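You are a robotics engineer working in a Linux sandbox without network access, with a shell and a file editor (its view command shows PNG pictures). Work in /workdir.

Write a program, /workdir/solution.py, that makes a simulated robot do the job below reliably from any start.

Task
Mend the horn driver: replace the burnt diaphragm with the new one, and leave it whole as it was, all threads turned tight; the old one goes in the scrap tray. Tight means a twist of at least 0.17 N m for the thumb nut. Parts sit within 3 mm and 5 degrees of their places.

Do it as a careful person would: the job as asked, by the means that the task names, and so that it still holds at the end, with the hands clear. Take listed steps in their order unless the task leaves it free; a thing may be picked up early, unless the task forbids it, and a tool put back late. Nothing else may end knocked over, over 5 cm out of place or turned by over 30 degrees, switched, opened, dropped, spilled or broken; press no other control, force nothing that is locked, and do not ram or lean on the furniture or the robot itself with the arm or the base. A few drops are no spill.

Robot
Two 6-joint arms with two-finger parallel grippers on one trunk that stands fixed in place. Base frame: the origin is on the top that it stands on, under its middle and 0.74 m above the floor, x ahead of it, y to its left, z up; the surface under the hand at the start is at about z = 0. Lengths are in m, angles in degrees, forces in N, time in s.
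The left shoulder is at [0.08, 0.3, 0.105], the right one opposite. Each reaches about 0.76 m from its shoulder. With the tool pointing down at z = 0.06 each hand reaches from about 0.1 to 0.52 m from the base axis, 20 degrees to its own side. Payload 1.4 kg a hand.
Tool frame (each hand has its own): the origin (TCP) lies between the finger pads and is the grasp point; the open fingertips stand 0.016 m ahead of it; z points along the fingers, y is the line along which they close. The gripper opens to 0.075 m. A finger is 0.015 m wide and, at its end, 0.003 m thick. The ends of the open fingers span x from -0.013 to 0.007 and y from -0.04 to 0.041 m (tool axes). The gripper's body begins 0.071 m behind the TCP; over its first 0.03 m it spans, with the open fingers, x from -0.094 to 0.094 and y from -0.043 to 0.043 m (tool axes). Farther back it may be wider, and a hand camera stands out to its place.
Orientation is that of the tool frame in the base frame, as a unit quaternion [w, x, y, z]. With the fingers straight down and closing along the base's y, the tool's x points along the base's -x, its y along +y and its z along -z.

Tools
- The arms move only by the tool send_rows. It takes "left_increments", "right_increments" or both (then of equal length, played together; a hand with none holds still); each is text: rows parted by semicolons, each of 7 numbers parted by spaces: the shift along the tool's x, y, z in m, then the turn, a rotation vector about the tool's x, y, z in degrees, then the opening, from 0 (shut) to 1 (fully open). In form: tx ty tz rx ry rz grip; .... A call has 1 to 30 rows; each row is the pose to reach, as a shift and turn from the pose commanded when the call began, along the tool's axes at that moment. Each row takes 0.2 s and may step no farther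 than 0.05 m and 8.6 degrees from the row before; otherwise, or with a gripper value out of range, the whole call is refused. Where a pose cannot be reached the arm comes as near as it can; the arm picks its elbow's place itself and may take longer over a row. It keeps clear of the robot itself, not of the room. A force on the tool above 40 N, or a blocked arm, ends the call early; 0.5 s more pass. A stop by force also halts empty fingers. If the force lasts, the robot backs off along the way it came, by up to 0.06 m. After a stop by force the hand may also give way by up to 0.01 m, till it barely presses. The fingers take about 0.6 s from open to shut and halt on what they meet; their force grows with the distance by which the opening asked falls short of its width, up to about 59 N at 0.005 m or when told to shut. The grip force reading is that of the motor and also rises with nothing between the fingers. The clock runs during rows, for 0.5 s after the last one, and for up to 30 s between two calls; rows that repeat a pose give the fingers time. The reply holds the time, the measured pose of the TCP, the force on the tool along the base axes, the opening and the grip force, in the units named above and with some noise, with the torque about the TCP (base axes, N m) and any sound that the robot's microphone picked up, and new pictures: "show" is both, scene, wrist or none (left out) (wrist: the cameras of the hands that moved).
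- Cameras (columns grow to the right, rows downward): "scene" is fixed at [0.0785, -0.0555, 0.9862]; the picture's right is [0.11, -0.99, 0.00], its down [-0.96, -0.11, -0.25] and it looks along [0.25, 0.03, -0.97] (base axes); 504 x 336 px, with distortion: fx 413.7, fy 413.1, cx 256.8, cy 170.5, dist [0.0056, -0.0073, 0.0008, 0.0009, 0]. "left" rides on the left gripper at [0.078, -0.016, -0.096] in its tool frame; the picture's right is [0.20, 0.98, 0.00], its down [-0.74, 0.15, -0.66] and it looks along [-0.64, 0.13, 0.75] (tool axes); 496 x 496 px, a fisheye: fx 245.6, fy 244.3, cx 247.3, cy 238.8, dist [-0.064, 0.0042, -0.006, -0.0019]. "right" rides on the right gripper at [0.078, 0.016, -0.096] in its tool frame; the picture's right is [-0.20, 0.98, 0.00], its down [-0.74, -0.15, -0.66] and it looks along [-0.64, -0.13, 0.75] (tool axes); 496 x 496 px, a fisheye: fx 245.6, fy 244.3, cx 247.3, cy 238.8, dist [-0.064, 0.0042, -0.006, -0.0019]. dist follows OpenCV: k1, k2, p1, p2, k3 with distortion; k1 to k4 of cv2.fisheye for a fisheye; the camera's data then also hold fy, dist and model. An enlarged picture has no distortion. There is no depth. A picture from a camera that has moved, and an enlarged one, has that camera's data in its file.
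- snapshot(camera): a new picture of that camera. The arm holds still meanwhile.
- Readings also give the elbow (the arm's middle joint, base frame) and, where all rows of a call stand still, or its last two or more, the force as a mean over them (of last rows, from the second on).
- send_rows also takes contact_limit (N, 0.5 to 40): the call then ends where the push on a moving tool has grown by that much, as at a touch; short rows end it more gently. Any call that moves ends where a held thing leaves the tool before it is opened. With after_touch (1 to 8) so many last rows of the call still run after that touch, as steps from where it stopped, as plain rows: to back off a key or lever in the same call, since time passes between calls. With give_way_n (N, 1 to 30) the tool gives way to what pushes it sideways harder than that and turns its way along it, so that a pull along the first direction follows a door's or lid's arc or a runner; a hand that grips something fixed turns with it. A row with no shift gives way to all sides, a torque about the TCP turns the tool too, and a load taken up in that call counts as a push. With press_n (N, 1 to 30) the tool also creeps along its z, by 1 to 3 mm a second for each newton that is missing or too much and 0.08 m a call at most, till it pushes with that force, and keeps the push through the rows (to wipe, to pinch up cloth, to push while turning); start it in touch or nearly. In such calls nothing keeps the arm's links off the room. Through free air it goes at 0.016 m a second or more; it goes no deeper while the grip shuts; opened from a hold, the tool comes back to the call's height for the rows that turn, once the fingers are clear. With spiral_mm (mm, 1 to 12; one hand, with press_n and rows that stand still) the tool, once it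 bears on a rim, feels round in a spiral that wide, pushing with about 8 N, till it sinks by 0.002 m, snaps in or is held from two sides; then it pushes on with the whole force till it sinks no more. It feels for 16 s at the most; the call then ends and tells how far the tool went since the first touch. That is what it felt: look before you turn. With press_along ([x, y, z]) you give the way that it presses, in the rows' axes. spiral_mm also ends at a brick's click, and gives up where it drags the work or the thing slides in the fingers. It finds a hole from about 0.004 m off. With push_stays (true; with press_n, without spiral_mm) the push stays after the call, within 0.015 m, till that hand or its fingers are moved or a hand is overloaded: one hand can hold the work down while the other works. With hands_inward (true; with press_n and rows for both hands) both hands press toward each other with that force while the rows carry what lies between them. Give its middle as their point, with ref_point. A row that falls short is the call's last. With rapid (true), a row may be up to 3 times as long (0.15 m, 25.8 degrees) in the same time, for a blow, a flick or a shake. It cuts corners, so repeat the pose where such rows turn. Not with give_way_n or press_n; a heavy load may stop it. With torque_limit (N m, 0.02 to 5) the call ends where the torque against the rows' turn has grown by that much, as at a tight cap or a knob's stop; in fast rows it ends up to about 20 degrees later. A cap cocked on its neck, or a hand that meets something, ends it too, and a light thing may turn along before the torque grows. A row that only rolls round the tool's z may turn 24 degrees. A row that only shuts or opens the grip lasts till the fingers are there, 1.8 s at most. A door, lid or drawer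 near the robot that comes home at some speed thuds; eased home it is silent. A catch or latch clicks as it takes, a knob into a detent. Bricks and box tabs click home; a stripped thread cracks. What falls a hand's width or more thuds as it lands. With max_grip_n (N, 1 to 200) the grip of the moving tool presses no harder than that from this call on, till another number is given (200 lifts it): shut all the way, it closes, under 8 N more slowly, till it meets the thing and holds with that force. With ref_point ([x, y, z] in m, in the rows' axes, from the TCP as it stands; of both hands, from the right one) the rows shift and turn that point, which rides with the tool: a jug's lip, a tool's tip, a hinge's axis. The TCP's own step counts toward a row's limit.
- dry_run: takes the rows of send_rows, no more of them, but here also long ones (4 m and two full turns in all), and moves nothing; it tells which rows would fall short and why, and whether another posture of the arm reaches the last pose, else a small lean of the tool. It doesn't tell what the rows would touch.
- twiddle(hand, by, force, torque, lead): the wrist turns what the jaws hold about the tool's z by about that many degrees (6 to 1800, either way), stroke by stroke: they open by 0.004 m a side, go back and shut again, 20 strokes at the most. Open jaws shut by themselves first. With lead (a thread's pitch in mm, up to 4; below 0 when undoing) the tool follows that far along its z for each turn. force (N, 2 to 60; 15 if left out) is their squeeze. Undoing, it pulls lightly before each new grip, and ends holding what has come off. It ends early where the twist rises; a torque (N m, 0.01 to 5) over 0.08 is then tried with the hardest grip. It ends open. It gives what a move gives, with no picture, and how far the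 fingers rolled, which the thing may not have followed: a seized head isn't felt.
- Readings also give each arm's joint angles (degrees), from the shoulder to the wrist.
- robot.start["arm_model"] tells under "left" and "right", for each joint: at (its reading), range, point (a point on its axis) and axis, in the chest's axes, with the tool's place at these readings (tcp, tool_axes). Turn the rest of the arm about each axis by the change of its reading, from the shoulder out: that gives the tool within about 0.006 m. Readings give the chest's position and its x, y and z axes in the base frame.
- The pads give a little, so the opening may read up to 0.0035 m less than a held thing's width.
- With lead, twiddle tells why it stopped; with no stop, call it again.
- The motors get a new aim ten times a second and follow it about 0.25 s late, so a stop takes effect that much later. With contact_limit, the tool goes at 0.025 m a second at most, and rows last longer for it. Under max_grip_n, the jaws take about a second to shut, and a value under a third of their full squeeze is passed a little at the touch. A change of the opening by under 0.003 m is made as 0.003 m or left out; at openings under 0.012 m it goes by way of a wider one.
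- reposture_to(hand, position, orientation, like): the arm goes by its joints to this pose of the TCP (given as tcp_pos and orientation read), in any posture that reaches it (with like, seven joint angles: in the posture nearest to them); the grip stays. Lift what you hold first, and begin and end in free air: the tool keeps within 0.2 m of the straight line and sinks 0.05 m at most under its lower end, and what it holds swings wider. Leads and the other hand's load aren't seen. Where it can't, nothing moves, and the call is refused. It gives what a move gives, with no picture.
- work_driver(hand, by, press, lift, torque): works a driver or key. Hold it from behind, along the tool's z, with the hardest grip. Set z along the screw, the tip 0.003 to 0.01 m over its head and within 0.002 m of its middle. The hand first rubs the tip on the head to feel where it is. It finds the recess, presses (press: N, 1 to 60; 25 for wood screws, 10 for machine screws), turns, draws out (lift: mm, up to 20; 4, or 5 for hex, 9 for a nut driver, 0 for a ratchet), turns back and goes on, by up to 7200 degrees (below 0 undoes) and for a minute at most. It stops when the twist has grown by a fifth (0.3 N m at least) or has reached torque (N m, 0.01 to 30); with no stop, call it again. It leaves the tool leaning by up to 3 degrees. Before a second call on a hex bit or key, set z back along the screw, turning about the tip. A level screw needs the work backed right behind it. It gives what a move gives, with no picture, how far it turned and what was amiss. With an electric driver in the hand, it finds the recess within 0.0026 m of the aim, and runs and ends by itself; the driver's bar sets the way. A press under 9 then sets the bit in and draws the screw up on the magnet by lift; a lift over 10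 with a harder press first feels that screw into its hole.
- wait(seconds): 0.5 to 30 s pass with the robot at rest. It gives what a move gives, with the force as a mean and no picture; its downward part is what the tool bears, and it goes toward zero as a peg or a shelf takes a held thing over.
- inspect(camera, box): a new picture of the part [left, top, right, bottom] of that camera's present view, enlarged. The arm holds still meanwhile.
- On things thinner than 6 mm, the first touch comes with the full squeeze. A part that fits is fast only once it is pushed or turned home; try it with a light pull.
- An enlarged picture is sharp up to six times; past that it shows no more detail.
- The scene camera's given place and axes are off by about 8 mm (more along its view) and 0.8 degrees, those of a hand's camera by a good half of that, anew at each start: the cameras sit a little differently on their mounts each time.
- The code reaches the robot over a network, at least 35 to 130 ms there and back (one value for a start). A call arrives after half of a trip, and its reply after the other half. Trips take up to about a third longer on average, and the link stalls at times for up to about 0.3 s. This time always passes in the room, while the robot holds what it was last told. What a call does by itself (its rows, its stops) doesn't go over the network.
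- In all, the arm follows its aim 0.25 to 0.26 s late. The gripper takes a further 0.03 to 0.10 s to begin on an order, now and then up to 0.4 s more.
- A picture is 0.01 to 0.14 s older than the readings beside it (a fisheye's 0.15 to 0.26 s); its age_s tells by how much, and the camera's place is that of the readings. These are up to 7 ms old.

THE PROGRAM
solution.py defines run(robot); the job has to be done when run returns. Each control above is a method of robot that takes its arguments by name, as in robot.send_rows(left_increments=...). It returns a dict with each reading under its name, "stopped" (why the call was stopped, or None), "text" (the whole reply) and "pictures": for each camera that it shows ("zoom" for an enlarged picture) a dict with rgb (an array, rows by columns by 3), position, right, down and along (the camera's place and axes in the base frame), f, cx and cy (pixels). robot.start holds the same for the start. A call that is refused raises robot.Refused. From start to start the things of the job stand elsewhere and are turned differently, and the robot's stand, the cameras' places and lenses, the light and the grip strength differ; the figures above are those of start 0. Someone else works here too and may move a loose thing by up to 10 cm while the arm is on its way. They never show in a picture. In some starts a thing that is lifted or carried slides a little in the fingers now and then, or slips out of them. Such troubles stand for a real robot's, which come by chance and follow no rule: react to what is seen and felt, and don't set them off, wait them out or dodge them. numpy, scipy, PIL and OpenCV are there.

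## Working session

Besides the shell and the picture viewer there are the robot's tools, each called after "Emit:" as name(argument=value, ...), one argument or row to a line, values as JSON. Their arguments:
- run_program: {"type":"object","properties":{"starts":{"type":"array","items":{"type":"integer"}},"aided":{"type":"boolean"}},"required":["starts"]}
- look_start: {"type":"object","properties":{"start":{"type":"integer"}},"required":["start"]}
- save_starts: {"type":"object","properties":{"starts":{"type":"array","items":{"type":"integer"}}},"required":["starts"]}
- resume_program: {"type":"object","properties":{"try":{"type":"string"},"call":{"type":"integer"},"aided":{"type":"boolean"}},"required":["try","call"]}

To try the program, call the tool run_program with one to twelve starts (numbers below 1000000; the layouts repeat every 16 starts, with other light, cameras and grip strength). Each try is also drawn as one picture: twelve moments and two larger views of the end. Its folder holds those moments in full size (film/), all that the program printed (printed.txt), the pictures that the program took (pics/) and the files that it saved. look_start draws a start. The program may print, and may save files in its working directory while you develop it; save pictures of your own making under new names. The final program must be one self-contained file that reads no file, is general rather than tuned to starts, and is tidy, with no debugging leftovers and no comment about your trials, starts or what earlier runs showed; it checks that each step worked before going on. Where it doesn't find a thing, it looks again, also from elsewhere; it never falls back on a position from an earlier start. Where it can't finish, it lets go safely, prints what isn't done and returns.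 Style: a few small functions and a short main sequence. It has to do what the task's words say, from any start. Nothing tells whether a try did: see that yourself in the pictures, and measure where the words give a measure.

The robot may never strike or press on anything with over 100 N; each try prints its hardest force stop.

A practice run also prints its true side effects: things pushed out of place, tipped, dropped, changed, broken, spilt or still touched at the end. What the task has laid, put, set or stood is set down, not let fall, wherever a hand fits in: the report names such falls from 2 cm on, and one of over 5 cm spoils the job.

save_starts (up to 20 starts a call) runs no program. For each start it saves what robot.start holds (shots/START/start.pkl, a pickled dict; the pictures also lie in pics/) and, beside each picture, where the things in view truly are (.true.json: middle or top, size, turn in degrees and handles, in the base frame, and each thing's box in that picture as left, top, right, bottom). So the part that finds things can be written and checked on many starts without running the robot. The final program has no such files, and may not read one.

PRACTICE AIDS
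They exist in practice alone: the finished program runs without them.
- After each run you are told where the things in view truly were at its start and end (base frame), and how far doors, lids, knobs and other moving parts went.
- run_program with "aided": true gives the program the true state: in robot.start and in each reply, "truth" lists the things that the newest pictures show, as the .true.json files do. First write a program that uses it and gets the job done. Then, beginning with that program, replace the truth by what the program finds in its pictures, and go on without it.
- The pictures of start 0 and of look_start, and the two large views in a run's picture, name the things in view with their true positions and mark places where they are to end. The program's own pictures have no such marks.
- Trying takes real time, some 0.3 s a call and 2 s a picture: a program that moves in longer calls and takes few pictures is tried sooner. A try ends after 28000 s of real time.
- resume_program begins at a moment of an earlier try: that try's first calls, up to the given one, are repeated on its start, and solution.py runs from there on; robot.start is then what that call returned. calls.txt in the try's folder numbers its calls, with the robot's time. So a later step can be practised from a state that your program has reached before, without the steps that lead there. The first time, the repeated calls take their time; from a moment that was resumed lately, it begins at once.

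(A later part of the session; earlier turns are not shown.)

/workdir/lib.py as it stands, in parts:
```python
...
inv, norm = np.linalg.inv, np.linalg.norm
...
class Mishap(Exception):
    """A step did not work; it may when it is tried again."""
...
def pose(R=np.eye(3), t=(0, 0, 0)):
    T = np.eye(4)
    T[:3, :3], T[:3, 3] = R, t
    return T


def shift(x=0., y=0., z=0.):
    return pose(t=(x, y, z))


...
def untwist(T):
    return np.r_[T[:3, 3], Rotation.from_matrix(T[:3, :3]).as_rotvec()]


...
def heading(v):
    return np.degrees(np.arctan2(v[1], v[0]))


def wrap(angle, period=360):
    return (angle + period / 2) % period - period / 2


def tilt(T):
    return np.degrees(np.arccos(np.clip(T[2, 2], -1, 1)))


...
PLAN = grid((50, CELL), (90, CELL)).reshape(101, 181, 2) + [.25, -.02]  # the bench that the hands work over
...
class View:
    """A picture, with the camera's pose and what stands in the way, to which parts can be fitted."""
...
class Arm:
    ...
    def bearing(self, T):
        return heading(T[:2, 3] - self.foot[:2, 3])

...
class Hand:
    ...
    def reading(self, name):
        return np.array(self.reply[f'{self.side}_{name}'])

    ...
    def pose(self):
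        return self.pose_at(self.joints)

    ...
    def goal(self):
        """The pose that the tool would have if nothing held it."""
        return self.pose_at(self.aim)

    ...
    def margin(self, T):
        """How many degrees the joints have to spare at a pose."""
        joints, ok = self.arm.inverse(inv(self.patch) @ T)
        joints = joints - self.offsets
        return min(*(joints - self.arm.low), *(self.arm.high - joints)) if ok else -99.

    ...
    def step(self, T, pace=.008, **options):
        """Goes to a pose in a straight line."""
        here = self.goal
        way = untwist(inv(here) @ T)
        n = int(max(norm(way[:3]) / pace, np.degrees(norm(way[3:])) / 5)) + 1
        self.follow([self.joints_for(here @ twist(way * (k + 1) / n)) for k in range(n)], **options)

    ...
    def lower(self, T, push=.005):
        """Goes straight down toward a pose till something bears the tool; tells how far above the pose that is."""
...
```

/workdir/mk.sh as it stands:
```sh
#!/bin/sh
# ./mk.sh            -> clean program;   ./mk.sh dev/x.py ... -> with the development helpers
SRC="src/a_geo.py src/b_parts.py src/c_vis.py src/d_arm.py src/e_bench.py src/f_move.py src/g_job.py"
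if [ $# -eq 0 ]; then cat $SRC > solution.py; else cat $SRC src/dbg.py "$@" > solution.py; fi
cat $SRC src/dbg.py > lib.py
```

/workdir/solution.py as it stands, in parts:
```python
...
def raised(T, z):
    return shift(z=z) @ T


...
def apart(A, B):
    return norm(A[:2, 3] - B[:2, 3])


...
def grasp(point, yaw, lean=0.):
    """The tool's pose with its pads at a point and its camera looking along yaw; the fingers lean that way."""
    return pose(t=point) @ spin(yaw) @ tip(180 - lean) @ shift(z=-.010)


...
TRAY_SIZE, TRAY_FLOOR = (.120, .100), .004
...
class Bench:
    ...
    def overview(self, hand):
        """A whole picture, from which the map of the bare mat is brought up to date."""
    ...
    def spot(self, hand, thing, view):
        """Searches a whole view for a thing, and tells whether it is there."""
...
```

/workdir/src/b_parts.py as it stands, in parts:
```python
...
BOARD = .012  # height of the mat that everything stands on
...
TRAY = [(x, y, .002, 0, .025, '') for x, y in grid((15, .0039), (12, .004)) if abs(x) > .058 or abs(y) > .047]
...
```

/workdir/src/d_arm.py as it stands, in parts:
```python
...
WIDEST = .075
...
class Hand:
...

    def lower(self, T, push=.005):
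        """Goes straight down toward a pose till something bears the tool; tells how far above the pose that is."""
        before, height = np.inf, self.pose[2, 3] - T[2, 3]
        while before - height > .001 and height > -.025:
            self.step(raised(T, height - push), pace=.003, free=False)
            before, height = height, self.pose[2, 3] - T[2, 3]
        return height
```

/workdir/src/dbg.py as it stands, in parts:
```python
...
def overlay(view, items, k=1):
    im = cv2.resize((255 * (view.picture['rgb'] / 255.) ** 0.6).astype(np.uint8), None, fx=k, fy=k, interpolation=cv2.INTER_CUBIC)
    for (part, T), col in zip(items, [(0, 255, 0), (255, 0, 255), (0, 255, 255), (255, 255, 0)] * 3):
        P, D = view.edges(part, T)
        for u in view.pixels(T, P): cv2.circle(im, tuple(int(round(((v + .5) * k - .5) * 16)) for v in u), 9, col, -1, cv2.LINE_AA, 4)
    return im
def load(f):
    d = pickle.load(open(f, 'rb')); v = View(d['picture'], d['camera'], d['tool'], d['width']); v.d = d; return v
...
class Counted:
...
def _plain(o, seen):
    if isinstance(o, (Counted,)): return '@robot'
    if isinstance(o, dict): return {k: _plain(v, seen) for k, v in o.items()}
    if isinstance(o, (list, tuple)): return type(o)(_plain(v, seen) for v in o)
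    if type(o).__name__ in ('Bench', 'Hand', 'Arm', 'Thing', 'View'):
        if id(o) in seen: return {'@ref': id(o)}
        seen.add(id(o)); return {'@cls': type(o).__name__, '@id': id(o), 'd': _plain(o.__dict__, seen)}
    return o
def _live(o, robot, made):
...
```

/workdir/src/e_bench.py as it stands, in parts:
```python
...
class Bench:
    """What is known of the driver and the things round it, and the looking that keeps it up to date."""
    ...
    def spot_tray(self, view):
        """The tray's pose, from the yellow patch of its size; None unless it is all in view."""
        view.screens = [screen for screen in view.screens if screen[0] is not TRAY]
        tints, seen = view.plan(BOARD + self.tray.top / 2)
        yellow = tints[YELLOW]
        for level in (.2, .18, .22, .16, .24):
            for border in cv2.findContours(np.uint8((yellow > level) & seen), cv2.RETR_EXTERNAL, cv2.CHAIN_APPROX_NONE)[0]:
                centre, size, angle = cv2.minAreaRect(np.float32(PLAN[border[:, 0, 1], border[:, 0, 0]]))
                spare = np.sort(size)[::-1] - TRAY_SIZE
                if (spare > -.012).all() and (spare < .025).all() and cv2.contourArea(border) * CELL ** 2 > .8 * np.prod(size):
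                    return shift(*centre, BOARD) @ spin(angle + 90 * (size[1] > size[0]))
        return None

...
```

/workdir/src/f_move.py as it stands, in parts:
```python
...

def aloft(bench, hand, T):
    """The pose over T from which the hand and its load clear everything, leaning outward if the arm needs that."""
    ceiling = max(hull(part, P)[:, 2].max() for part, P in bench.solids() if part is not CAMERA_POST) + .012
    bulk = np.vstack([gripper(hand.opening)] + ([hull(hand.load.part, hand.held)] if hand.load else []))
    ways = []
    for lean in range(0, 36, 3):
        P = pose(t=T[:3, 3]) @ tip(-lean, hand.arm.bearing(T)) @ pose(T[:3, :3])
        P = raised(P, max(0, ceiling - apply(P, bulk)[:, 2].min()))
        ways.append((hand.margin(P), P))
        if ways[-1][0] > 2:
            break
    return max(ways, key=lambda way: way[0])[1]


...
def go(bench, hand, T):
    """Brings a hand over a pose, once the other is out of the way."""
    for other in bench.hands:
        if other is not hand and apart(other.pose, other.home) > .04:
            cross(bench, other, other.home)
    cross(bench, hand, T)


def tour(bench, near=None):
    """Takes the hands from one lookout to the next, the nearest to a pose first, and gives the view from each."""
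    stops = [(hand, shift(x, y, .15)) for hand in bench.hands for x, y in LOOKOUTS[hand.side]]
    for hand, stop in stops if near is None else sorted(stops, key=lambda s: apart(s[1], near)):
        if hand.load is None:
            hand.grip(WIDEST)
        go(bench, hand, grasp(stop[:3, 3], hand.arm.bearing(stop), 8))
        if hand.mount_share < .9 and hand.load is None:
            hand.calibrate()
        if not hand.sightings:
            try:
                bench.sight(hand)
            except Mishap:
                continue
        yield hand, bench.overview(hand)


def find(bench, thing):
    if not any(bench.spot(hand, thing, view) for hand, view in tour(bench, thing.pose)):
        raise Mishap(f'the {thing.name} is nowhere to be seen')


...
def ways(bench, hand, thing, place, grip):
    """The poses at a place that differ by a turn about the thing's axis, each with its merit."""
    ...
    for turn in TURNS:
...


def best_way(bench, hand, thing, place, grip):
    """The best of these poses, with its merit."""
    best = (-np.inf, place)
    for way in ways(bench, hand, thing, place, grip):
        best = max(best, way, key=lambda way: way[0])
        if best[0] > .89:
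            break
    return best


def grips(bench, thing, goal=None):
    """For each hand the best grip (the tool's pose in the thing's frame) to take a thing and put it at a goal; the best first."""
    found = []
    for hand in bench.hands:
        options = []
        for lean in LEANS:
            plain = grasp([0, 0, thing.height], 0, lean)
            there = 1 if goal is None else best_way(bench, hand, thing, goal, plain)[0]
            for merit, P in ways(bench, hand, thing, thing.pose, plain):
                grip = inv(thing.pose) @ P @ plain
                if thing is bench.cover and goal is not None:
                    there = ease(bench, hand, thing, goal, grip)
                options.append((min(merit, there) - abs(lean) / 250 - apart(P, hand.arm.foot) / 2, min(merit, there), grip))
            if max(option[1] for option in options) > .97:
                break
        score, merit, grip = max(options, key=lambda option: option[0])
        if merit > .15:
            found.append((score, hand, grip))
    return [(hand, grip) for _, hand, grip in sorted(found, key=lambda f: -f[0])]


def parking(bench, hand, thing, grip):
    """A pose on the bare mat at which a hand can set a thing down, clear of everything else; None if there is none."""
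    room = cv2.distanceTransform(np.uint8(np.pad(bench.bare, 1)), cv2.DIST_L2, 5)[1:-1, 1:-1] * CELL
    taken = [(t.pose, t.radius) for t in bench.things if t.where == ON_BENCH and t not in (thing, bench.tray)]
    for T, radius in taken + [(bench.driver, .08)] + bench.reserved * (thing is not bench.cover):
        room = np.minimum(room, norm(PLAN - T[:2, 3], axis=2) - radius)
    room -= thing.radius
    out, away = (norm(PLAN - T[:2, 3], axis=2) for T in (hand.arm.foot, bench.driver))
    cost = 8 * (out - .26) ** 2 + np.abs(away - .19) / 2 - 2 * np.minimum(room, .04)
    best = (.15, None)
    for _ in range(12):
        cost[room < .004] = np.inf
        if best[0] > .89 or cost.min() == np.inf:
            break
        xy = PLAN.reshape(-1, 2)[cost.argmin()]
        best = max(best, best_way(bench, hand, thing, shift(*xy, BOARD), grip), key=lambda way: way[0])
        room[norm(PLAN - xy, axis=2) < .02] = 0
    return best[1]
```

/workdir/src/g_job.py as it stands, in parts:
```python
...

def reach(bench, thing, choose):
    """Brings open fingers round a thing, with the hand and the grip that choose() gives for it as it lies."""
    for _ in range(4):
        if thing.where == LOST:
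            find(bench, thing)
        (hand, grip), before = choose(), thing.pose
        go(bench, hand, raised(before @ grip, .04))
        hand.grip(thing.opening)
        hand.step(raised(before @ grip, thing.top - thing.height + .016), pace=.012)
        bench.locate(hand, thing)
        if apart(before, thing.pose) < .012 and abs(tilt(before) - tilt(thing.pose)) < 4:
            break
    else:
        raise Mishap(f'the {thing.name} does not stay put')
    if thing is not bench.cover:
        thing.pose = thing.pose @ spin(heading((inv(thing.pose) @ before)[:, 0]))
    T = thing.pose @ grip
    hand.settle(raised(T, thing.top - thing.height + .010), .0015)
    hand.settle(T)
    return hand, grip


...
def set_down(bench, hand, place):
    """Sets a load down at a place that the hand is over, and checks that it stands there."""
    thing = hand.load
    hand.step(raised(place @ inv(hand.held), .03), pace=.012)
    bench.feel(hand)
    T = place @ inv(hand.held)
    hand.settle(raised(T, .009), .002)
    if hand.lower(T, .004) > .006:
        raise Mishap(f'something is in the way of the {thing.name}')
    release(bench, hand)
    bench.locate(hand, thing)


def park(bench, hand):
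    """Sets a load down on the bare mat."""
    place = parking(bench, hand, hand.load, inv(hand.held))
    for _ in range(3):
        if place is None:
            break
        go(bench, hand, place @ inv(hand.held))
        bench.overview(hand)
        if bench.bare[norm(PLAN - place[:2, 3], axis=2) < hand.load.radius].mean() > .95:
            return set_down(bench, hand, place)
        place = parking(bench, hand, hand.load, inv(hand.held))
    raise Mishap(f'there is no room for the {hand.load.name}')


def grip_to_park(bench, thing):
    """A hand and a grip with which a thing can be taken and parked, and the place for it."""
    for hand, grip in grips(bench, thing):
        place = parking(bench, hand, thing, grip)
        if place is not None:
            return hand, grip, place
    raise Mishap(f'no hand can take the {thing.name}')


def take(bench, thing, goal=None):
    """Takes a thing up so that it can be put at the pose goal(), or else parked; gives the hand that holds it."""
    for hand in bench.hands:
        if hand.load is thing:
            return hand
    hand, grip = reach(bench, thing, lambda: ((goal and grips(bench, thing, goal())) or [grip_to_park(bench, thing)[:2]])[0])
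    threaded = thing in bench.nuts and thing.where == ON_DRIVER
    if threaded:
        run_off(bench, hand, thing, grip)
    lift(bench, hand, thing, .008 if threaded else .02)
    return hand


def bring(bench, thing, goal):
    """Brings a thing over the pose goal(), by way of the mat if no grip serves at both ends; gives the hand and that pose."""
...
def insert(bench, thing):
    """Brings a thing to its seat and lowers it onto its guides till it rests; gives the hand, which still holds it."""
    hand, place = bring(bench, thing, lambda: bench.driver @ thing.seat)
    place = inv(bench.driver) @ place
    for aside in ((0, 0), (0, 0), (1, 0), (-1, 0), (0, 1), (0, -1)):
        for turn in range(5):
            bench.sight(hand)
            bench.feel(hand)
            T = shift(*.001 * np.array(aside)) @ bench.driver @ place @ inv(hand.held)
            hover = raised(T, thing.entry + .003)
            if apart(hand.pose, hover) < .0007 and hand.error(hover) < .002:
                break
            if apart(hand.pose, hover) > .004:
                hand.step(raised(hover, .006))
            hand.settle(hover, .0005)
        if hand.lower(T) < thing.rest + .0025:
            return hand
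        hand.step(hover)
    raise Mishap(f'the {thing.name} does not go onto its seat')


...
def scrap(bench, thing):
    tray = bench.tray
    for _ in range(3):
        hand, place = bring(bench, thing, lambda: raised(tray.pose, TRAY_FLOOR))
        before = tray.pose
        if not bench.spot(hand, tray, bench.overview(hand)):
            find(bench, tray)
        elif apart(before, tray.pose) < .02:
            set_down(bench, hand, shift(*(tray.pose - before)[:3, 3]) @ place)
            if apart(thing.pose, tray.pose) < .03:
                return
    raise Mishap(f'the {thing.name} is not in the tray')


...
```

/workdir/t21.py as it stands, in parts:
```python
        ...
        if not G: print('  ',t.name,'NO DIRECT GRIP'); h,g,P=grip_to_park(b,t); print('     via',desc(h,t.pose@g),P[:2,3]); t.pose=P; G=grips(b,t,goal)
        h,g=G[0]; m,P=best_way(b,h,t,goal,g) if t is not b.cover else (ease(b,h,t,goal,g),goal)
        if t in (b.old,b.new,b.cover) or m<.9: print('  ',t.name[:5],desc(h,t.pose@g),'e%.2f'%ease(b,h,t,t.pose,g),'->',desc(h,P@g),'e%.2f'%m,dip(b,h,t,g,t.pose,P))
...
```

```bash
cd /workdir && python3 - <<'E'
s=open('/workdir/src/f_move.py').read()
s=s.replace('''"""For each hand the best grip (the tool's pose in the thing's frame) to take a thing and put it at a goal; the best first."""''',
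'''"""For each hand that can take a thing and put it at a goal: a score, the hand, and the grip (the tool in the thing's frame)."""''')
s=s.replace('''    return [(hand, grip) for _, hand, grip in sorted(found, key=lambda f: -f[0])]
''','''    return found
''')
s=s.replace('''    """A pose on the bare mat at which a hand can set a thing down, clear of everything else; None if there is none."""''',
'''    """The best pose on the bare mat for a hand to set a thing down clear of all else, after its score; None if there is none."""''')
s=s.replace('''    best = (.15, None)
    for _ in range(12):
        cost[room < .004] = np.inf
        if best[0] > .89 or cost.min() == np.inf:
            break
        xy = PLAN.reshape(-1, 2)[cost.argmin()]
        best = max(best, best_way(bench, hand, thing, shift(*xy, BOARD), grip), key=lambda way: way[0])
        room[norm(PLAN - xy, axis=2) < .02] = 0
    return best[1]
''','''    options, merit = [(-np.inf, None)], 0
    while (room > .004).any() and len(options) < 12 and merit < .89:
        xy, price = PLAN[room > .004][cost[room > .004].argmin()], cost[room > .004].min()
        merit, place = best_way(bench, hand, thing, shift(*xy, BOARD), grip)
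        options.append((merit - price, place) if merit > .15 else options[0])
        room[norm(PLAN - xy, axis=2) < .02] = 0
    return best(options)
''')
s=s.replace('''    best = (-np.inf, place)
    for way in ways(bench, hand, thing, place, grip):
        best = max(best, way, key=lambda way: way[0])
        if best[0] > .89:
            break
    return best
''','''    options = []
    for merit, P in ways(bench, hand, thing, place, grip):
        options.append((merit, P))
        if merit > .89:
            break
    return best(options)
''')
s=s.replace("return max(ways, key=lambda way: way[0])[1]","return best(options)[1]").replace('''    ways = []
    for lean in range(0, 36, 3):''','''    options = []
    for lean in range(0, 36, 3):''').replace('''        ways.append((hand.margin(P), P))
        if ways[-1][0] > 2:''','''        options.append((hand.margin(P), P))
        if options[-1][0] > 2:''')
s=s.replace("score, merit, grip = max(options, key=lambda option: option[0])","score, merit, grip = best(options)")
s=s.replace('''def aloft(''','''def best(options):
    return max(options, key=lambda option: option[0])


def aloft(''',1)
open('/workdir/src/f_move.py','w').write(s)
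s=open('/workdir/src/g_job.py').read()
s=s.replace('''    place = parking(bench, hand, hand.load, inv(hand.held))
    for _ in range(3):
        if place is None:
            break
''','''    for _ in range(3):
        place = parking(bench, hand, hand.load, inv(hand.held))[1]
        if place is None:
            break
''').replace('''            return set_down(bench, hand, place)
        place = parking(bench, hand, hand.load, inv(hand.held))
''','''            return set_down(bench, hand, place)
''')
s=s.replace('''    """A hand and a grip with which a thing can be taken and parked, and the place for it."""
    for hand, grip in grips(bench, thing):
        place = parking(bench, hand, thing, grip)
        if place is not None:
            return hand, grip, place
    raise Mishap(f'no hand can take the {thing.name}')
''','''    """A hand and a grip with which a thing can be taken and parked, and the place for it."""
    options = [(score, hand, grip, *parking(bench, hand, thing, grip)) for score, hand, grip in grips(bench, thing)]
    options = [(score + bonus, hand, grip, place) for score, hand, grip, bonus, place in options if place is not None]
    if not options:
        raise Mishap(f'no hand can take the {thing.name}')
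    return best(options)[1:]


def choose_grip(bench, thing, goal):
    """A hand and a grip with which a thing can be put at the pose goal(), or else be parked."""
    options = grips(bench, thing, goal()) if goal else []
    return best(options)[1:] if options else grip_to_park(bench, thing)[:2]
''')
s=s.replace("reach(bench, thing, lambda: ((goal and grips(bench, thing, goal())) or [grip_to_park(bench, thing)[:2]])[0])","reach(bench, thing, goal)")
s=s.replace('''def reach(bench, thing, choose):
    """Brings open fingers round a thing, with the hand and the grip that choose() gives for it as it lies."""''','''def reach(bench, thing, goal):
    """Brings open fingers round a thing; gives the hand and the grip."""''').replace("(hand, grip), before = choose(), thing.pose","(hand, grip), before = choose_grip(bench, thing, goal), thing.pose")
open('/workdir/src/g_job.py','w').write(s)
s=open('/workdir/src/e_bench.py').read()
s=s.replace("if screen[0] is not TRAY]","if screen[0] is not self.tray.part]")
open('/workdir/src/e_bench.py','w').write(s)
s=open('/workdir/t21.py').read()
s=s.replace("h,g=G[0];","h,g=best(G)[1:];")
open('/workdir/t21.py','w').write(s)
E
cat > dev/trace.py <<'E'

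RESUME = None
STOP = None
_T = {'f': None, 'bench': None, 'k': 0, 'pics': 0}
def tr(*a):
    if _T['f'] is None: _T['f'] = open('trace.txt', 'w', buffering=1)
    b = _T['bench']
    print('%4d %4.0f' % (b.robot.n, max(h.reply['time_s'] for h in b.hands)), *a, file=_T['f'])
def mm(v): return '[' + ' '.join('%.1f' % (x * 1000) for x in v) + ']'
def short(T): return 'None' if T is None else '%s t%.1f y%.1f' % (mm(T[:3, 3]), tilt(T), heading(T[:, 0]))
def state(h): return '%s %s F%s Tz%.2f w%.1f %s' % (h.side[0], mm(h.pose[:3, 3]), h.reading('wrist_force'), h.reading('wrist_torque')[2], h.width * 1000, h.reply['stopped'] or '')
def hook(owner, name, after=None, before=None):
    get, put = (owner.__getitem__, owner.__setitem__) if isinstance(owner, dict) else (lambda n: getattr(owner, n), lambda n, f: setattr(owner, n, f))
    f = get(name)
    def g(*a, **k):
        pre = before(*a, **k) if before else None
        r = f(*a, **k)
        if after: after(r, pre, *a, **k)
        return r
    put(name, g)
def _fit(r, pre, view, part, poses, *a, **k):
    T, q = r; _T['pics'] += 1; _T['last'] = (_T['pics'], q)
    im = overlay(view, [(part, T)]); cv2.putText(im, '%d %.2f' % (_T['pics'], q), (4, 18), 0, .6, (255, 255, 255), 2)
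    cv2.imwrite('f%03d.jpg' % _T['pics'], im[:, :, ::-1])
    pickle.dump(dict(picture=dict(view.picture, rgb=cv2.imencode('.png', view.picture['rgb'])[1]), camera=view.camera, tool=view.tool, width=view.width, screens=view.screens, part=part, T=T, q=q, guess=poses[len(poses) // 2]), open('f%03d.pkl' % _T['pics'], 'wb'))
hook(View, 'fit', _fit)
hook(Bench, 'fit', lambda r, p, b, h, t, g, *a, **k: tr('  fit', t.name, t.where, 'f%d %.2f' % _T['last'], 'None' if r is None else 'd' + mm(r[:3, 3] - g[:3, 3]) + ' ' + short(r)))
hook(Bench, 'sight', lambda r, p, b, h: tr('  sight', h.side[0], 'f%d %.2f' % _T['last'], mm(h.pose[:3, 3] - p[:3, 3]), np.degrees(untwist(inv(p) @ h.pose)[3:])), lambda b, h: h.pose)
hook(Bench, 'put_driver', lambda r, p, b, T: tr('  DRIVER', short(T)))
hook(Bench, 'feel', lambda r, p, b, h: tr('  held', mm(h.held[:3, 3]), np.degrees(h.held[:2, 2]), state(h)))
hook(Bench, 'note', lambda r, p, b, t, T: tr('  note', t.name, t.where, short(t.pose)))
hook(Bench, 'spot_tray', lambda r, p, b, v: tr('  tray', short(r)))
hook(Hand, 'calibrate', lambda r, p, h: tr('  cal', h.side[0], '%.2f' % h.mount_share, mm(h.mount[:3, 3] - p[:3, 3])), lambda h: h.mount)
hook(Hand, 'lower', lambda r, p, h, T, *a: tr('  lower %.1f' % (r * 1000), 'from', mm(p[:3, 3] - T[:3, 3]), 'to', mm(h.pose[:3, 3] - T[:3, 3]), state(h)), lambda h, *a: h.pose)
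hook(Hand, 'grip', lambda r, p, h, o, *a: tr('  grip %.0f' % (o * 1000), state(h)))
hook(Hand, 'play', lambda r, p, h, *a, **k: (r or 'sound' in h.reply['text'].lower()) and tr('  STOP', state(h), [l for l in h.reply['text'].split('\n') if 'sound' in l.lower()]))
hook(Wrench, 'stroke', lambda r, p, w, turn, rise, shut, **k: shut and tr('  stroke %.0f %.1f' % (turn, rise * 1000), mm((w.hand.pose @ inv(w.grip))[:3, 3] - w.seat[:3, 3]), state(w.hand)))
hook(Wrench, 'wind_up', lambda r, p, w: tr('  wind', r, '%.0f -> %.0f' % (p, w.turn), state(w.hand)), lambda w: w.turn)
hook(globals(), 'choose_grip', lambda r, p, b, t, g: tr(' plan', t.name, r[0].side[0], 'turn %.0f lean %.0f' % (wrap(heading(-(t.pose @ r[1])[:, 0]) - r[0].arm.bearing(t.pose)), 180 - tilt(r[1])), short(t.pose)))
hook(globals(), 'set_down', None, lambda b, h, P: tr(' set_down', short(P)))
hook(globals(), 'recover', lambda r, p, b: tr(' RECOVERED', *[state(h) for h in b.hands]))
_mis = Mishap.__init__
def _mishap(self, *a): _mis(self, *a); tr(' MISHAP', *a)
Mishap.__init__ = _mishap
_attempt, _Bench, _run = attempt, Bench, run
def attempt(bench, step, thing):
    _T['k'] += 1
    if RESUME and _T['k'] <= RESUME[1]: return
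    if STOP and _T['k'] > STOP: raise Mishap('stop')
    tr('== STEP', _T['k'], step.__name__, thing and thing.name)
    _attempt(bench, step, thing)
    pickle.dump((bench.robot.n, _plain(bench, set())), open('cp_%d.pkl' % _T['k'], 'wb'))
    tr('== CP', _T['k'], 'call', bench.robot.n)
_init = Bench.__init__
def _bench(self, robot):
    if RESUME:
        n, d = pickle.load(open('/workdir/runs/%s/cp_%d.pkl' % RESUME, 'rb'))
        self.__dict__.update(_live(d, Counted(robot, n), {}).__dict__)
    else: _init(self, Counted(robot))
    _T['bench'] = self
Bench.__init__ = _bench
E
cat >> src/dbg.py <<'E'
def loadfit(f):
    d = pickle.load(open(f, 'rb')); d['picture']['rgb'] = cv2.imdecode(d['picture']['rgb'], 1)
    v = View(d['picture'], d['camera'], d['tool'], d['width']); v.screens = d['screens']; v.d = d; return v
E
./mk.sh dev/trace.py; python3 t21.py 4 11 | cut -c1-120
```

```text
start 4 [ 0.21 -0.06]
   nut 1 r r0.32 turn  +0 lean  0 m15 -105..105 -> [ 0.33 -0.13] r r0.31 turn  +0 lean  0 m29 aloft m7/8 gap19
   nut 2 r r0.32 turn  +0 lean  0 m15 -105..105 -> [ 0.23 -0.19] r r0.20 turn  +0 lean  0 m34 aloft m7/11 gap14
   nut 3 r r0.23 turn  +0 lean  0 m19 -105..105 -> [ 0.23 -0.25] r r0.18 turn  +0 lean  0 m33 aloft m11/10 gap21
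   cover l r0.39 turn  +0 lean  8 m19  -> [0.25 0.13] l r0.25 turn  +0 lean  8 m37 aloft m9/17 gap12
   burnt r r0.29 turn +25 lean  0 m22 e1.00 -> r r0.28 turn  +0 lean  0 m32 e1.00 aloft m13/13 gap12
   new d l r0.20 turn +25 lean 17 m37 e1.00 -> l r0.39 turn +25 lean  0 m11 e0.97 aloft m13/6 gap17
   back  l r0.25 turn  +0 lean  8 m37 e1.00 -> l r0.39 turn  +0 lean  8 m19 e1.00 aloft m17/9 gap12
   4.6s
start 11 [ 0.34 -0.07]
   nut 1 r r0.40 turn  +0 lean  8 m16 -105..105 -> [ 0.22 -0.12] r r0.24 turn  +0 lean  8 m41 aloft m8/18 gap16
   nut 2 l r0.40 turn  +0 lean  8 m16 -105..105 -> [0.3  0.14] l r0.29 turn  +0 lean  8 m40 aloft m8/18 gap21
   nut 3 r r0.31 turn  +0 lean  0 m16 -105..105 -> [ 0.21 -0.07] r r0.28 turn  +0 lean  0 m32 aloft m8/10 gap21
   cover r r0.36 turn  +0 lean  4 m17  -> [ 0.25 -0.23] r r0.20 turn  +0 lean  4 m33 aloft m7/12 gap12
   burnt r r0.36 turn  +0 lean  0 m15 e1.00 -> r r0.32 turn  +0 lean  0 m28 e1.00 aloft m5/10 gap18
   new d l r0.28 turn  +0 lean 12 m45 e1.00 -> l r0.46 turn  +0 lean 12 m18 e1.00 aloft m25/6 gap18
   back  r r0.20 turn  +0 lean  4 m33 e1.00 -> r r0.36 turn  +0 lean  4 m17 e1.00 aloft m12/7 gap12
   4.8s
```

Emit:
run_program(
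  starts=[0,10],
)

```text
start 0: the program ran to its end; ended at 577 s after 412 calls; force stops 0; side effects: none; picture: runs/022_start0/film.png
truly, at the start (base frame, m): horn driver magnet middle [0.3, 0.004, 0.05], turned -85.0 degrees; new diaphragm middle [0.147, 0.128, 0.023], turned 25.0 degrees; back cover middle [0.309, 0.005, 0.078], turned -85.0 degrees; thumb nut middle [0.358, 0.009, 0.086], turned -85.0 degrees; thumb nut middle [0.267, 0.052, 0.086], turned -85.0 degrees; thumb nut middle [0.276, -0.048, 0.086], turned -85.0 degrees; scrap top [0.33, -0.245, 0.016], turned -90.0 degrees; orange band t-shirt middle [0.394, 0.395, 0.039], its own corners (two of the hem, then the upper outer ends) [[0.396, 0.325, 0.001], [0.362, 0.404, 0.002], [0.491, 0.406, 0.001], [0.324, 0.337, 0.001]], the middle of its top edge [0.452, 0.468, 0.009], 17% lying open; scrap tray middle [0.33, -0.245, 0.025], turned -90.0 degrees; yellow patch lead middle [0.391, -0.395, 0.003]; yellow patch plug middle [0.257, -0.381, 0.007], turned -101.0 degrees; green patch lead middle [0.391, -0.46, 0.003]; yellow patch plug middle [0.257, -0.409, 0.007], turned -167.0 degrees; green patch plug middle [0.257, -0.446, 0.007], turned -127.0 degrees; green patch plug middle [0.257, -0.474, 0.007], turned -100.0 degrees; horn driver leaflet middle [0.599, -0.14, 0.133], turned -101.0 degrees
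truly, at the end (base frame, m): horn driver magnet middle [0.3, 0.004, 0.05], turned -85.0 degrees; new diaphragm middle [0.147, 0.128, 0.023], turned 25.0 degrees; back cover middle [0.33, 0.199, 0.032], turned -56.0 degrees; thumb nut middle [0.176, -0.073, 0.022], turned -88.0 degrees; thumb nut middle [0.233, 0.113, 0.022], turned -38.0 degrees; thumb nut middle [0.261, -0.136, 0.022], turned -57.0 degrees; burnt diaphragm middle [0.187, -0.148, 0.023], turned -83.0 degrees; scrap top [0.33, -0.245, 0.016], turned -90.0 degrees; scrap tray middle [0.33, -0.245, 0.025], turned -90.0 degrees; orange band t-shirt middle [0.394, 0.395, 0.039], its own corners (two of the hem, then the upper outer ends) [[0.396, 0.325, 0.001], [0.362, 0.404, 0.002], [0.491, 0.406, 0.001], [0.324, 0.337, 0.001]], the middle of its top edge [0.451, 0.468, 0.009], 17% lying open; yellow patch plug middle [0.257, -0.381, 0.007], turned -101.0 degrees; yellow patch plug middle [0.257, -0.409, 0.007], turned -167.0 degrees; yellow patch lead middle [0.391, -0.395, 0.003]; green patch plug middle [0.257, -0.446, 0.007], turned -127.0 degrees; green patch plug middle [0.257, -0.474, 0.007], turned -100.0 degrees; green patch lead middle [0.391, -0.46, 0.003]
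the burnt diaphragm is not in the tray; trying again
the burnt diaphragm is not in the tray; trying again
the burnt diaphragm is not in the tray; trying again
the burnt diaphragm is not in the tray; giving up
Not done: scrap the burnt diaphragm; put on the new diaphragm; put on the back cover; tighten the thumb nut 1; tighten the thumb nut 2; tighten the thumb nut 3

start 10: the program ran to its end; ended at 549 s after 396 calls; force stops 0; side effects: none; picture: runs/022_start10/film.png
truly, at the start (base frame, m): horn driver magnet middle [0.269, 0.002, 0.05], turned -99.0 degrees; new diaphragm middle [0.117, 0.02, 0.021], turned -69.0 degrees; back cover middle [0.278, 0.001, 0.078], turned -99.0 degrees; thumb nut middle [0.326, -0.007, 0.086], turned -99.0 degrees; thumb nut middle [0.247, 0.056, 0.086], turned -99.0 degrees; thumb nut middle [0.233, -0.043, 0.086], turned -99.0 degrees; scrap top [0.33, -0.255, 0.016], turned -90.0 degrees; orange band t-shirt middle [0.394, 0.395, 0.04], its own corners (two of the hem, then the upper outer ends) [[0.396, 0.325, 0.001], [0.362, 0.404, 0.002], [0.491, 0.406, 0.001], [0.324, 0.337, 0.001]], the middle of its top edge [0.451, 0.468, 0.009], 16% lying open; scrap tray middle [0.33, -0.255, 0.025], turned -90.0 degrees; yellow patch lead middle [0.391, -0.395, 0.003]; yellow patch plug middle [0.257, -0.381, 0.007], turned -101.0 degrees; green patch lead middle [0.391, -0.46, 0.003]; yellow patch plug middle [0.257, -0.409, 0.007], turned -167.0 degrees; green patch plug middle [0.257, -0.446, 0.007], turned -127.0 degrees; green patch plug middle [0.257, -0.474, 0.007], turned -100.0 degrees; horn driver leaflet middle [0.582, -0.029, 0.133], turned -93.0 degrees
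truly, at the end (base frame, m): horn driver magnet middle [0.269, 0.002, 0.05], turned -98.0 degrees; new diaphragm middle [0.116, 0.02, 0.021], turned -70.0 degrees; back cover middle [0.295, 0.189, 0.032], turned -70.0 degrees; thumb nut middle [0.249, -0.163, 0.022], turned -113.0 degrees; thumb nut middle [0.182, 0.109, 0.022], turned -158.0 degrees; thumb nut middle [0.179, -0.109, 0.022], turned -64.0 degrees; burnt diaphragm middle [0.32, -0.131, 0.023], turned -141.0 degrees; scrap top [0.33, -0.255, 0.016], turned -90.0 degrees; scrap tray middle [0.33, -0.255, 0.025], turned -90.0 degrees; yellow patch plug middle [0.257, -0.381, 0.007], turned -101.0 degrees; yellow patch plug middle [0.257, -0.409, 0.007], turned -167.0 degrees; orange band t-shirt middle [0.394, 0.395, 0.04], its own corners (two of the hem, then the upper outer ends) [[0.396, 0.325, 0.001], [0.362, 0.404, 0.002], [0.491, 0.406, 0.001], [0.324, 0.337, 0.001]], the middle of its top edge [0.451, 0.468, 0.009], 16% lying open; green patch plug middle [0.257, -0.446, 0.007], turned -127.0 degrees; yellow patch lead middle [0.391, -0.395, 0.003]; green patch plug middle [0.257, -0.474, 0.007], turned -100.0 degrees; green patch lead middle [0.391, -0.46, 0.003]
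the burnt diaphragm is not in the tray; trying again
the burnt diaphragm is not in the tray; trying again
the burnt diaphragm is not in the tray; trying again
the burnt diaphragm is not in the tray; giving up
Not done: scrap the burnt diaphragm; put on the new diaphragm; put on the back cover; tighten the thumb nut 1; tighten the thumb nut 2; tighten the thumb nut 3
```

```bash
cd /workdir; grep -v stroke runs/022_start0/trace.txt | cut -c1-150 | head -135
```

```text
   0    0 == STEP 1 survey None
   3    5   grip 75 l [278.2 301.1 160.1] F[ 1.6 -0.9  0.9] Tz0.01 w75.0 
   6    9   cal l 0.96 [-1.9 0.3 1.1]
   8    9   DRIVER [287.9 -8.9 12.0] t0.0 y3.7
   8    9   sight l f4 0.71 [-6.5 7.1 -2.8] [ 0.18  6.11 -0.21]
  10    9   fit new diaphragm lost f5 0.33 None
  11    9   fit new diaphragm lost f6 0.95 d[3.4 10.8 -0.5] [137.4 118.8 11.5] t0.1 y-0.0
  11    9   note new diaphragm on the bench [137.4 118.8 11.5] t0.0 y-0.0
  11    9   tray None
  12   13   grip 75 l [270.9 69.7 156.0] F[-0.3  0.5 -1.3] Tz-0.03 w75.0 
  15   16   tray None
  16   17   grip 75 l [162.4 129.7 160.1] F[-0.1 -0.4 -0.3] Tz0.02 w75.0 
  19   20   tray None
  20   22   grip 75 l [309.9 208.3 159.1] F[0.  0.3 0. ] Tz-0.02 w75.0 
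  23   26   tray None
  24   27   grip 75 r [280.2 -301.6 159.9] F[0.5 0.2 0.1] Tz0.03 w75.0 
  28   34   cal r 0.94 [-1.3 -1.3 2.9]
  30   34   sight r f11 0.76 [-18.7 -3.2 1.3] [ 1.83 -3.02  1.38]
  31   34   tray [316.0 -264.0 12.0] t0.0 y90.0
  32   39   grip 75 r [258.8 -104.8 160.5] F[-0.5 -1.6 -0.3] Tz0.03 w75.0 
  36   42   grip 75 r [171.3 -139.4 161.2] F[0.3 1.  0.3] Tz-0.01 w75.0 
  40   47   grip 75 r [335.9 -252.3 157.2] F[-1.5  0.  -0.8] Tz-0.02 w75.0 
  43   51 == CP 1 call 43
  43   51 == STEP 2 take_off thumb nut 1
  43   51  plan thumb nut 1 r turn 0 lean 12 [345.8 -5.1 76.0] t0.0 y3.7
  45   54   grip 42 r [345.4 -3.6 134.9] F[ 0.5  0.  -0.3] Tz-0.02 w42.0 
  48   56   sight r f12 0.78 [1.6 -3.0 -3.4] [0.07 0.23 0.16]
  49   56   fit thumb nut 1 on the driver f13 0.87 d[-0.3 -0.1 0.7] [345.5 -5.3 76.7] t0.1 y3.7
  49   56   note thumb nut 1 on the driver [345.8 -5.1 76.7] t0.0 y3.7
  86  146   sight r f14 0.72 [-0.8 -0.7 0.4] [ 0.13 -0.05 -0.1 ]
  93  153   grip 18 r [344.9 -6.0 103.6] F[1.3 0.2 1.1] Tz0.02 w22.5 
  97  156   fit thumb nut 1 in the hand f15 0.69 d[-0.4 -0.6 0.2] [345.5 -6.1 100.1] t0.5 y10.8
  97  156   held [3.9 -0.1 21.0] [-12.22   0.18] r [345.0 -6.4 121.4] F[-1.9 -2.2 -1.9] Tz0.01 w22.5 
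 101  161  set_down [162.0 -80.0 12.0] t0.0 y30.2
 104  164   fit thumb nut 1 in the hand f16 0.68 d[0.1 -0.0 -0.3] [160.4 -79.7 39.8] t0.1 y30.3
 104  164   held [3.9 -0.2 21.2] [-12.27   0.23] r [159.9 -80.3 61.3] F[0.5 0.2 1. ] Tz0.00 w22.5 
 108  168   lower 0.5 from [-0.4 0.2 8.1] to [-0.4 -0.0 0.5] r [161.2 -80.7 34.1] F[-0.2  0.2  6.6] Tz0.03 w22.5 
 110  170   grip 36 r [161.2 -80.5 34.6] F[ 0.2  0.6 -0.2] Tz0.02 w36.3 
 110  170   note thumb nut 1 on the bench [161.6 -80.0 12.5] t0.0 y30.0
 113  172   fit thumb nut 1 on the bench f17 0.81 d[-0.2 -0.3 0.7] [161.4 -80.3 13.2] t0.1 y31.1
 113  172   note thumb nut 1 on the bench [161.4 -80.3 13.2] t0.0 y31.1
 113  172 == CP 2 call 113
 113  172 == STEP 3 take_off thumb nut 2
 113  172  plan thumb nut 2 l turn 0 lean 0 [255.8 39.4 76.0] t0.0 y3.7
 117  182   grip 42 l [254.0 37.1 138.3] F[-1.5  0.9 -0.4] Tz0.01 w42.0 
 120  184   sight l f18 0.70 [0.6 0.8 -0.6] [-0.18  0.19 -0.14]
 121  184   fit thumb nut 2 on the driver f19 0.86 d[-0.2 0.2 0.6] [255.5 39.6 76.6] t0.3 y3.8
 121  184   note thumb nut 2 on the driver [255.8 39.4 76.6] t0.0 y3.7
 155  266   sight l f20 0.71 [0.4 -0.4 0.0] [-0.17 -0.28  0.05]
 158  269   grip 18 l [255.5 39.4 104.4] F[-0.4 -0.2 -0.3] Tz-0.01 w23.7 
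 162  272   fit thumb nut 2 in the hand f21 0.67 d[-0.2 0.0 0.0] [256.5 38.6 100.6] t0.2 y-1.0
 162  272   held [0.0 0.0 22.2] [ 0.06 -0.29] l [256.5 38.6 122.8] F[ 0.2  1.7 -0.5] Tz0.01 w23.7 
 166  276  set_down [218.0 104.0 12.0] t0.0 y50.8
 169  280   fit thumb nut 2 in the hand f22 0.74 d[-0.1 0.1 0.0] [217.9 104.5 43.2] t0.3 y51.0
 169  280   held [-0.0 0.1 22.2] [ 0.11 -0.35] l [217.8 104.5 65.4] F[-0.1  0.1  0.8] Tz0.05 w23.7 
 173  284   lower 0.1 from [-0.1 -0.3 9.7] to [0.5 0.0 0.1] l [218.5 104.1 34.3] F[0.8 0.3 5.3] Tz0.01 w23.7 
 175  286   grip 36 l [218.3 104.3 35.1] F[-0.4 -0.9  0.4] Tz-0.04 w35.7 
 175  286   note thumb nut 2 on the bench [218.5 104.1 12.1] t0.0 y50.5
 178  288   fit thumb nut 2 on the bench f23 0.73 d[-0.0 0.0 0.6] [218.5 104.1 12.7] t0.6 y50.6
 178  288   note thumb nut 2 on the bench [218.5 104.1 12.7] t0.0 y50.6
 178  288 == CP 3 call 178
 178  288 == STEP 4 take_off thumb nut 3
 178  288  plan thumb nut 3 r turn 0 lean 0 [262.2 -60.9 76.0] t0.0 y3.7
 182  297   grip 42 r [263.8 -59.6 140.6] F[ 0.5 -0.1  0.1] Tz-0.03 w42.4 
 185  299   sight r f24 0.72 [0.2 0.3 0.1] [ 0.21 -0.27  0.12]
 186  299   fit thumb nut 3 on the driver f25 0.83 d[-0.2 -0.1 0.5] [262.0 -60.9 76.5] t0.1 y3.8
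 186  299   note thumb nut 3 on the driver [262.2 -60.9 76.5] t0.0 y3.7
 216  378   sight r f26 0.72 [0.7 -0.4 -0.2] [0.11 0.07 0.28]
 223  384   grip 18 r [262.2 -61.5 103.5] F[-0.3  0.1  0.7] Tz0.01 w23.3 
 227  388   fit thumb nut 3 in the hand f27 0.75 d[0.1 -0.5 0.6] [263.2 -61.2 101.5] t0.3 y-12.6
 227  388   held [-0.0 -0.0 20.8] [-0.16 -0.31] r [263.2 -61.2 122.3] F[-0.7 -1.4 -1.2] Tz0.01 w23.3 
 231  391  set_down [246.0 -148.0 12.0] t0.0 y1.7
 234  394   fit thumb nut 3 in the hand f28 0.73 d[0.1 -0.0 -0.2] [244.3 -150.1 41.2] t0.3 y1.8
 234  394   held [-0.2 -0.1 20.9] [-0.04 -0.35] r [244.1 -150.1 62.1] F[ 0.  -0.4 -0.9] Tz0.00 w23.3 
 240  400   lower 3.7 from [0.5 0.6 8.4] to [0.1 0.5 3.7] r [245.8 -147.6 36.7] F[ 0.6 -2.2  3.9] Tz0.00 w23.3 
 242  402   grip 36 r [245.8 -147.9 37.2] F[ 0.5 -0.1 -0.4] Tz0.02 w36.3 
 242  402   note thumb nut 3 on the bench [246.2 -147.5 15.7] t0.0 y1.5
 245  404   fit thumb nut 3 on the bench f29 0.84 d[-0.4 -0.9 -3.4] [245.8 -148.4 12.3] t0.5 y1.4
 245  404   note thumb nut 3 on the bench [245.8 -148.4 12.3] t0.0 y1.4
 245  404 == CP 4 call 245
 245  404 == STEP 5 take_off back cover
 245  404  plan back cover l turn 0 lean 0 [287.9 -8.9 58.0] t0.0 y3.7
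 249  414   grip 70 l [288.0 -8.0 136.8] F[ 1.2 -0.8  0.9] Tz0.01 w69.7 
 252  416   sight l f30 0.80 [-2.3 0.1 0.4] [0.25 0.24 0.14]
 253  416   fit back cover on the driver f31 0.84 d[0.1 -0.0 -0.1] [288.0 -8.9 57.9] t0.0 y3.7
 253  416   note back cover on the driver [287.9 -8.9 58.0] t0.0 y3.7
 260  424   grip 46 l [288.2 -9.4 95.9] F[-1.   0.3  1.1] Tz0.06 w51.4 
 264  428   fit back cover in the hand f32 0.84 d[-0.6 0.4 0.4] [288.6 -10.1 93.3] t0.5 y3.5
 264  428   held [1.5 0.1 37.3] [-0.16 -0.22] l [289.3 -10.9 130.6] F[-1.3  1.  -3.4] Tz0.01 w51.2 
 268  433  set_down [310.0 184.0 12.0] t0.0 y32.6
 271  436   fit back cover in the hand f33 0.90 d[-0.2 0.1 0.0] [310.0 184.1 43.0] t0.1 y32.6
 271  436   held [1.5 0.1 37.3] [-0.15 -0.22] l [311.3 183.7 80.3] F[-0.4  0.1 -2. ] Tz-0.02 w51.2 
 275  440   lower -0.0 from [-1.3 0.0 8.6] to [-0.7 0.5 -0.0] l [310.6 184.0 49.3] F[ 0.8 -0.6  3.2] Tz-0.01 w51.2 
 277  442   grip 64 l [310.2 184.3 50.1] F[ 1.7 -0.1  0. ] Tz-0.01 w64.3 
 277  442   note back cover on the bench [309.3 184.4 12.0] t0.0 y32.6
 280  444   fit back cover on the bench f34 0.83 d[0.6 0.3 0.0] [309.9 184.7 12.0] t0.7 y32.7
 280  444   note back cover on the bench [309.9 184.7 12.0] t0.0 y32.7
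 280  444 == CP 5 call 280
 280  444 == STEP 6 scrap burnt diaphragm
 280  444  plan burnt diaphragm r turn 0 lean 4 [287.9 -8.9 58.0] t0.0 y3.7
 284  453   grip 75 r [286.8 -8.6 120.6] F[-0.5 -0.6  0.4] Tz0.04 w75.0 
 287  455   sight r f35 0.76 [-0.9 0.9 -0.5] [-0.3   0.13 -0.47]
 288  455   fit burnt diaphragm on the driver f36 0.98 d[0.1 0.2 -0.2] [288.0 -8.7 57.8] t0.1 y3.7
 288  455   note burnt diaphragm on the driver [287.9 -8.9 58.0] t0.0 y3.7
 294  462   grip 52 r [285.9 -10.4 75.8] F[-1.1 -0.7 -0.1] Tz0.02 w55.9 
 298  465   fit burnt diaphragm in the hand f37 0.81 d[0.0 0.5 0.3] [287.4 -8.5 70.9] t0.3 y3.7
 298  465   held [-1.6 -0.1 18.2] [-3.6  -0.15] r [285.6 -10.5 89.0] F[-0.3 -1.1 -0.2] Tz-0.01 w55.9 
 302  471   tray None
 305  473   tray [312.0 -262.0 12.0] t0.0 y90.0
 308  476   tray None
 311  479   tray [312.0 -262.0 12.0] t0.0 y90.0
 314  481   tray None
 317  484   tray [312.0 -262.0 12.0] t0.0 y90.0
 317  484  MISHAP the burnt diaphragm is not in the tray
 322  490  RECOVERED l [278.0 303.0 162.5] F[ 1.5 -0.1  0.1] Tz0.02 w75.0  r [339.5 -250.6 161.0] F[-0.8 -1.  -1.2] Tz-0.01 w55.9 
 325  492   tray None
 328  495   tray [312.9 -263.0 12.0] t0.0 y87.6
 331  498   tray None
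 334  500   tray [312.0 -262.0 12.0] t0.0 y90.0
 337  503   tray None
 340  506   tray [312.0 -262.0 12.0] t0.0 y90.0
 340  506  MISHAP the burnt diaphragm is not in the tray
 345  511  RECOVERED l [274.8 303.6 162.5] F[ 1.2 -0.2  0.6] Tz0.00 w75.0  r [338.0 -250.0 160.0] F[-1.1 -1.1 -1.8] Tz0.02 w55.9 
 348  514   tray None
 351  516   tray [312.0 -262.0 12.0] t0.0 y90.0
 354  519   tray None
 357  522   tray [312.0 -262.0 12.0] t0.0 y90.0
 360  524   tray None
 363  527   tray [312.0 -262.0 12.0] t0.0 y90.0
 363  527  MISHAP the burnt diaphragm is not in the tray
 368  533  RECOVERED l [270.3 304.3 162.4] F[ 0.5 -0.7  0.1] Tz0.04 w75.0  r [338.3 -250.5 159.9] F[-0.6  0.2 -1.4] Tz-0.03 w55.9 
 371  535   tray None
 374  538   tray [312.0 -262.0 12.0] t0.0 y90.0
 377  540   tray None
 380  543   tray [313.0 -262.4 12.0] t0.0 y87.7
```

```bash
cd /workdir && python3 - <<'E'
def sub(f,a,b):
    s=open('/workdir/src/'+f).read(); assert s.count(a)==1,(f,a,s.count(a)); open('/workdir/src/'+f,'w').write(s.replace(a,b))
sub('d_arm.py','''    def lower(self, T, push=.005):
        """Goes straight down toward a pose till something bears the tool; tells how far above the pose that is."""
        before, height = np.inf, self.pose[2, 3] - T[2, 3]
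        while before - height > .001 and height > -.025:
            self.step(raised(T, height - push), pace=.003, free=False)
            before, height = height, self.pose[2, 3] - T[2, 3]
        return height
''','''    def lower(self, T):
        """Goes straight down toward a pose till something bears the tool; tells how far above the pose that is."""
        stalls, height = 0, self.pose[2, 3] - T[2, 3]
        while stalls < 2 and height > -.025:
            self.step(raised(T, height - .005 - .003 * stalls), pace=.003, free=False)
            before, height = height, self.pose[2, 3] - T[2, 3]
            stalls = stalls + 1 if before - height < .001 else 0
        return height
''')
sub('g_job.py','hand.lower(T, .004)','hand.lower(T)')
sub('f_move.py','''        if hand.load is None:
            hand.grip(WIDEST)
        go(bench, hand, grasp(stop[:3, 3], hand.arm.bearing(stop), 8))
''','''        go(bench, hand, grasp(stop[:3, 3], hand.arm.bearing(stop), 8))
        if hand.load is None and hand.opening < WIDEST - .003:
            hand.grip(WIDEST)
''')
sub('g_job.py','''    tray = bench.tray
    for _ in range(3):
        hand, place = bring(bench, thing, lambda: raised(tray.pose, TRAY_FLOOR))
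        before = tray.pose
        if not bench.spot(hand, tray, bench.overview(hand)):
            find(bench, tray)
        elif apart(before, tray.pose) < .02:
            set_down(bench, hand, shift(*(tray.pose - before)[:3, 3]) @ place)
            if apart(thing.pose, tray.pose) < .03:
                return
    raise Mishap(f'the {thing.name} is not in the tray')
''','''    def goal():
        return raised(bench.tray.pose, TRAY_FLOOR)

    take(bench, thing, goal)
    find(bench, bench.tray)
    set_down(bench, *bring(bench, thing, goal))
    find(bench, bench.tray)
    if apart(thing.pose, bench.tray.pose) > .03:
        raise Mishap(f'the {thing.name} is not in the tray')
''')
E
cat > res.sh <<'E'
#!/bin/sh
# ./res.sh RUN K [STOP]: build a solution that resumes RUN after step K
./mk.sh dev/trace.py
sed -i "s/^RESUME = None/RESUME = ('$1', $2)/; s/^STOP = None/STOP = ${3:-None}/" solution.py
grep "== CP $2 " runs/$1/trace.txt
E
chmod +x res.sh; cat > sub.py <<'E'
def sub(f,a,b):
    s=open('/workdir/src/'+f).read(); assert s.count(a)==1,(f,a,s.count(a)); open('/workdir/src/'+f,'w').write(s.replace(a,b))
E
./res.sh 022_start0 5
```

```text
 280  444 == CP 5 call 280
```

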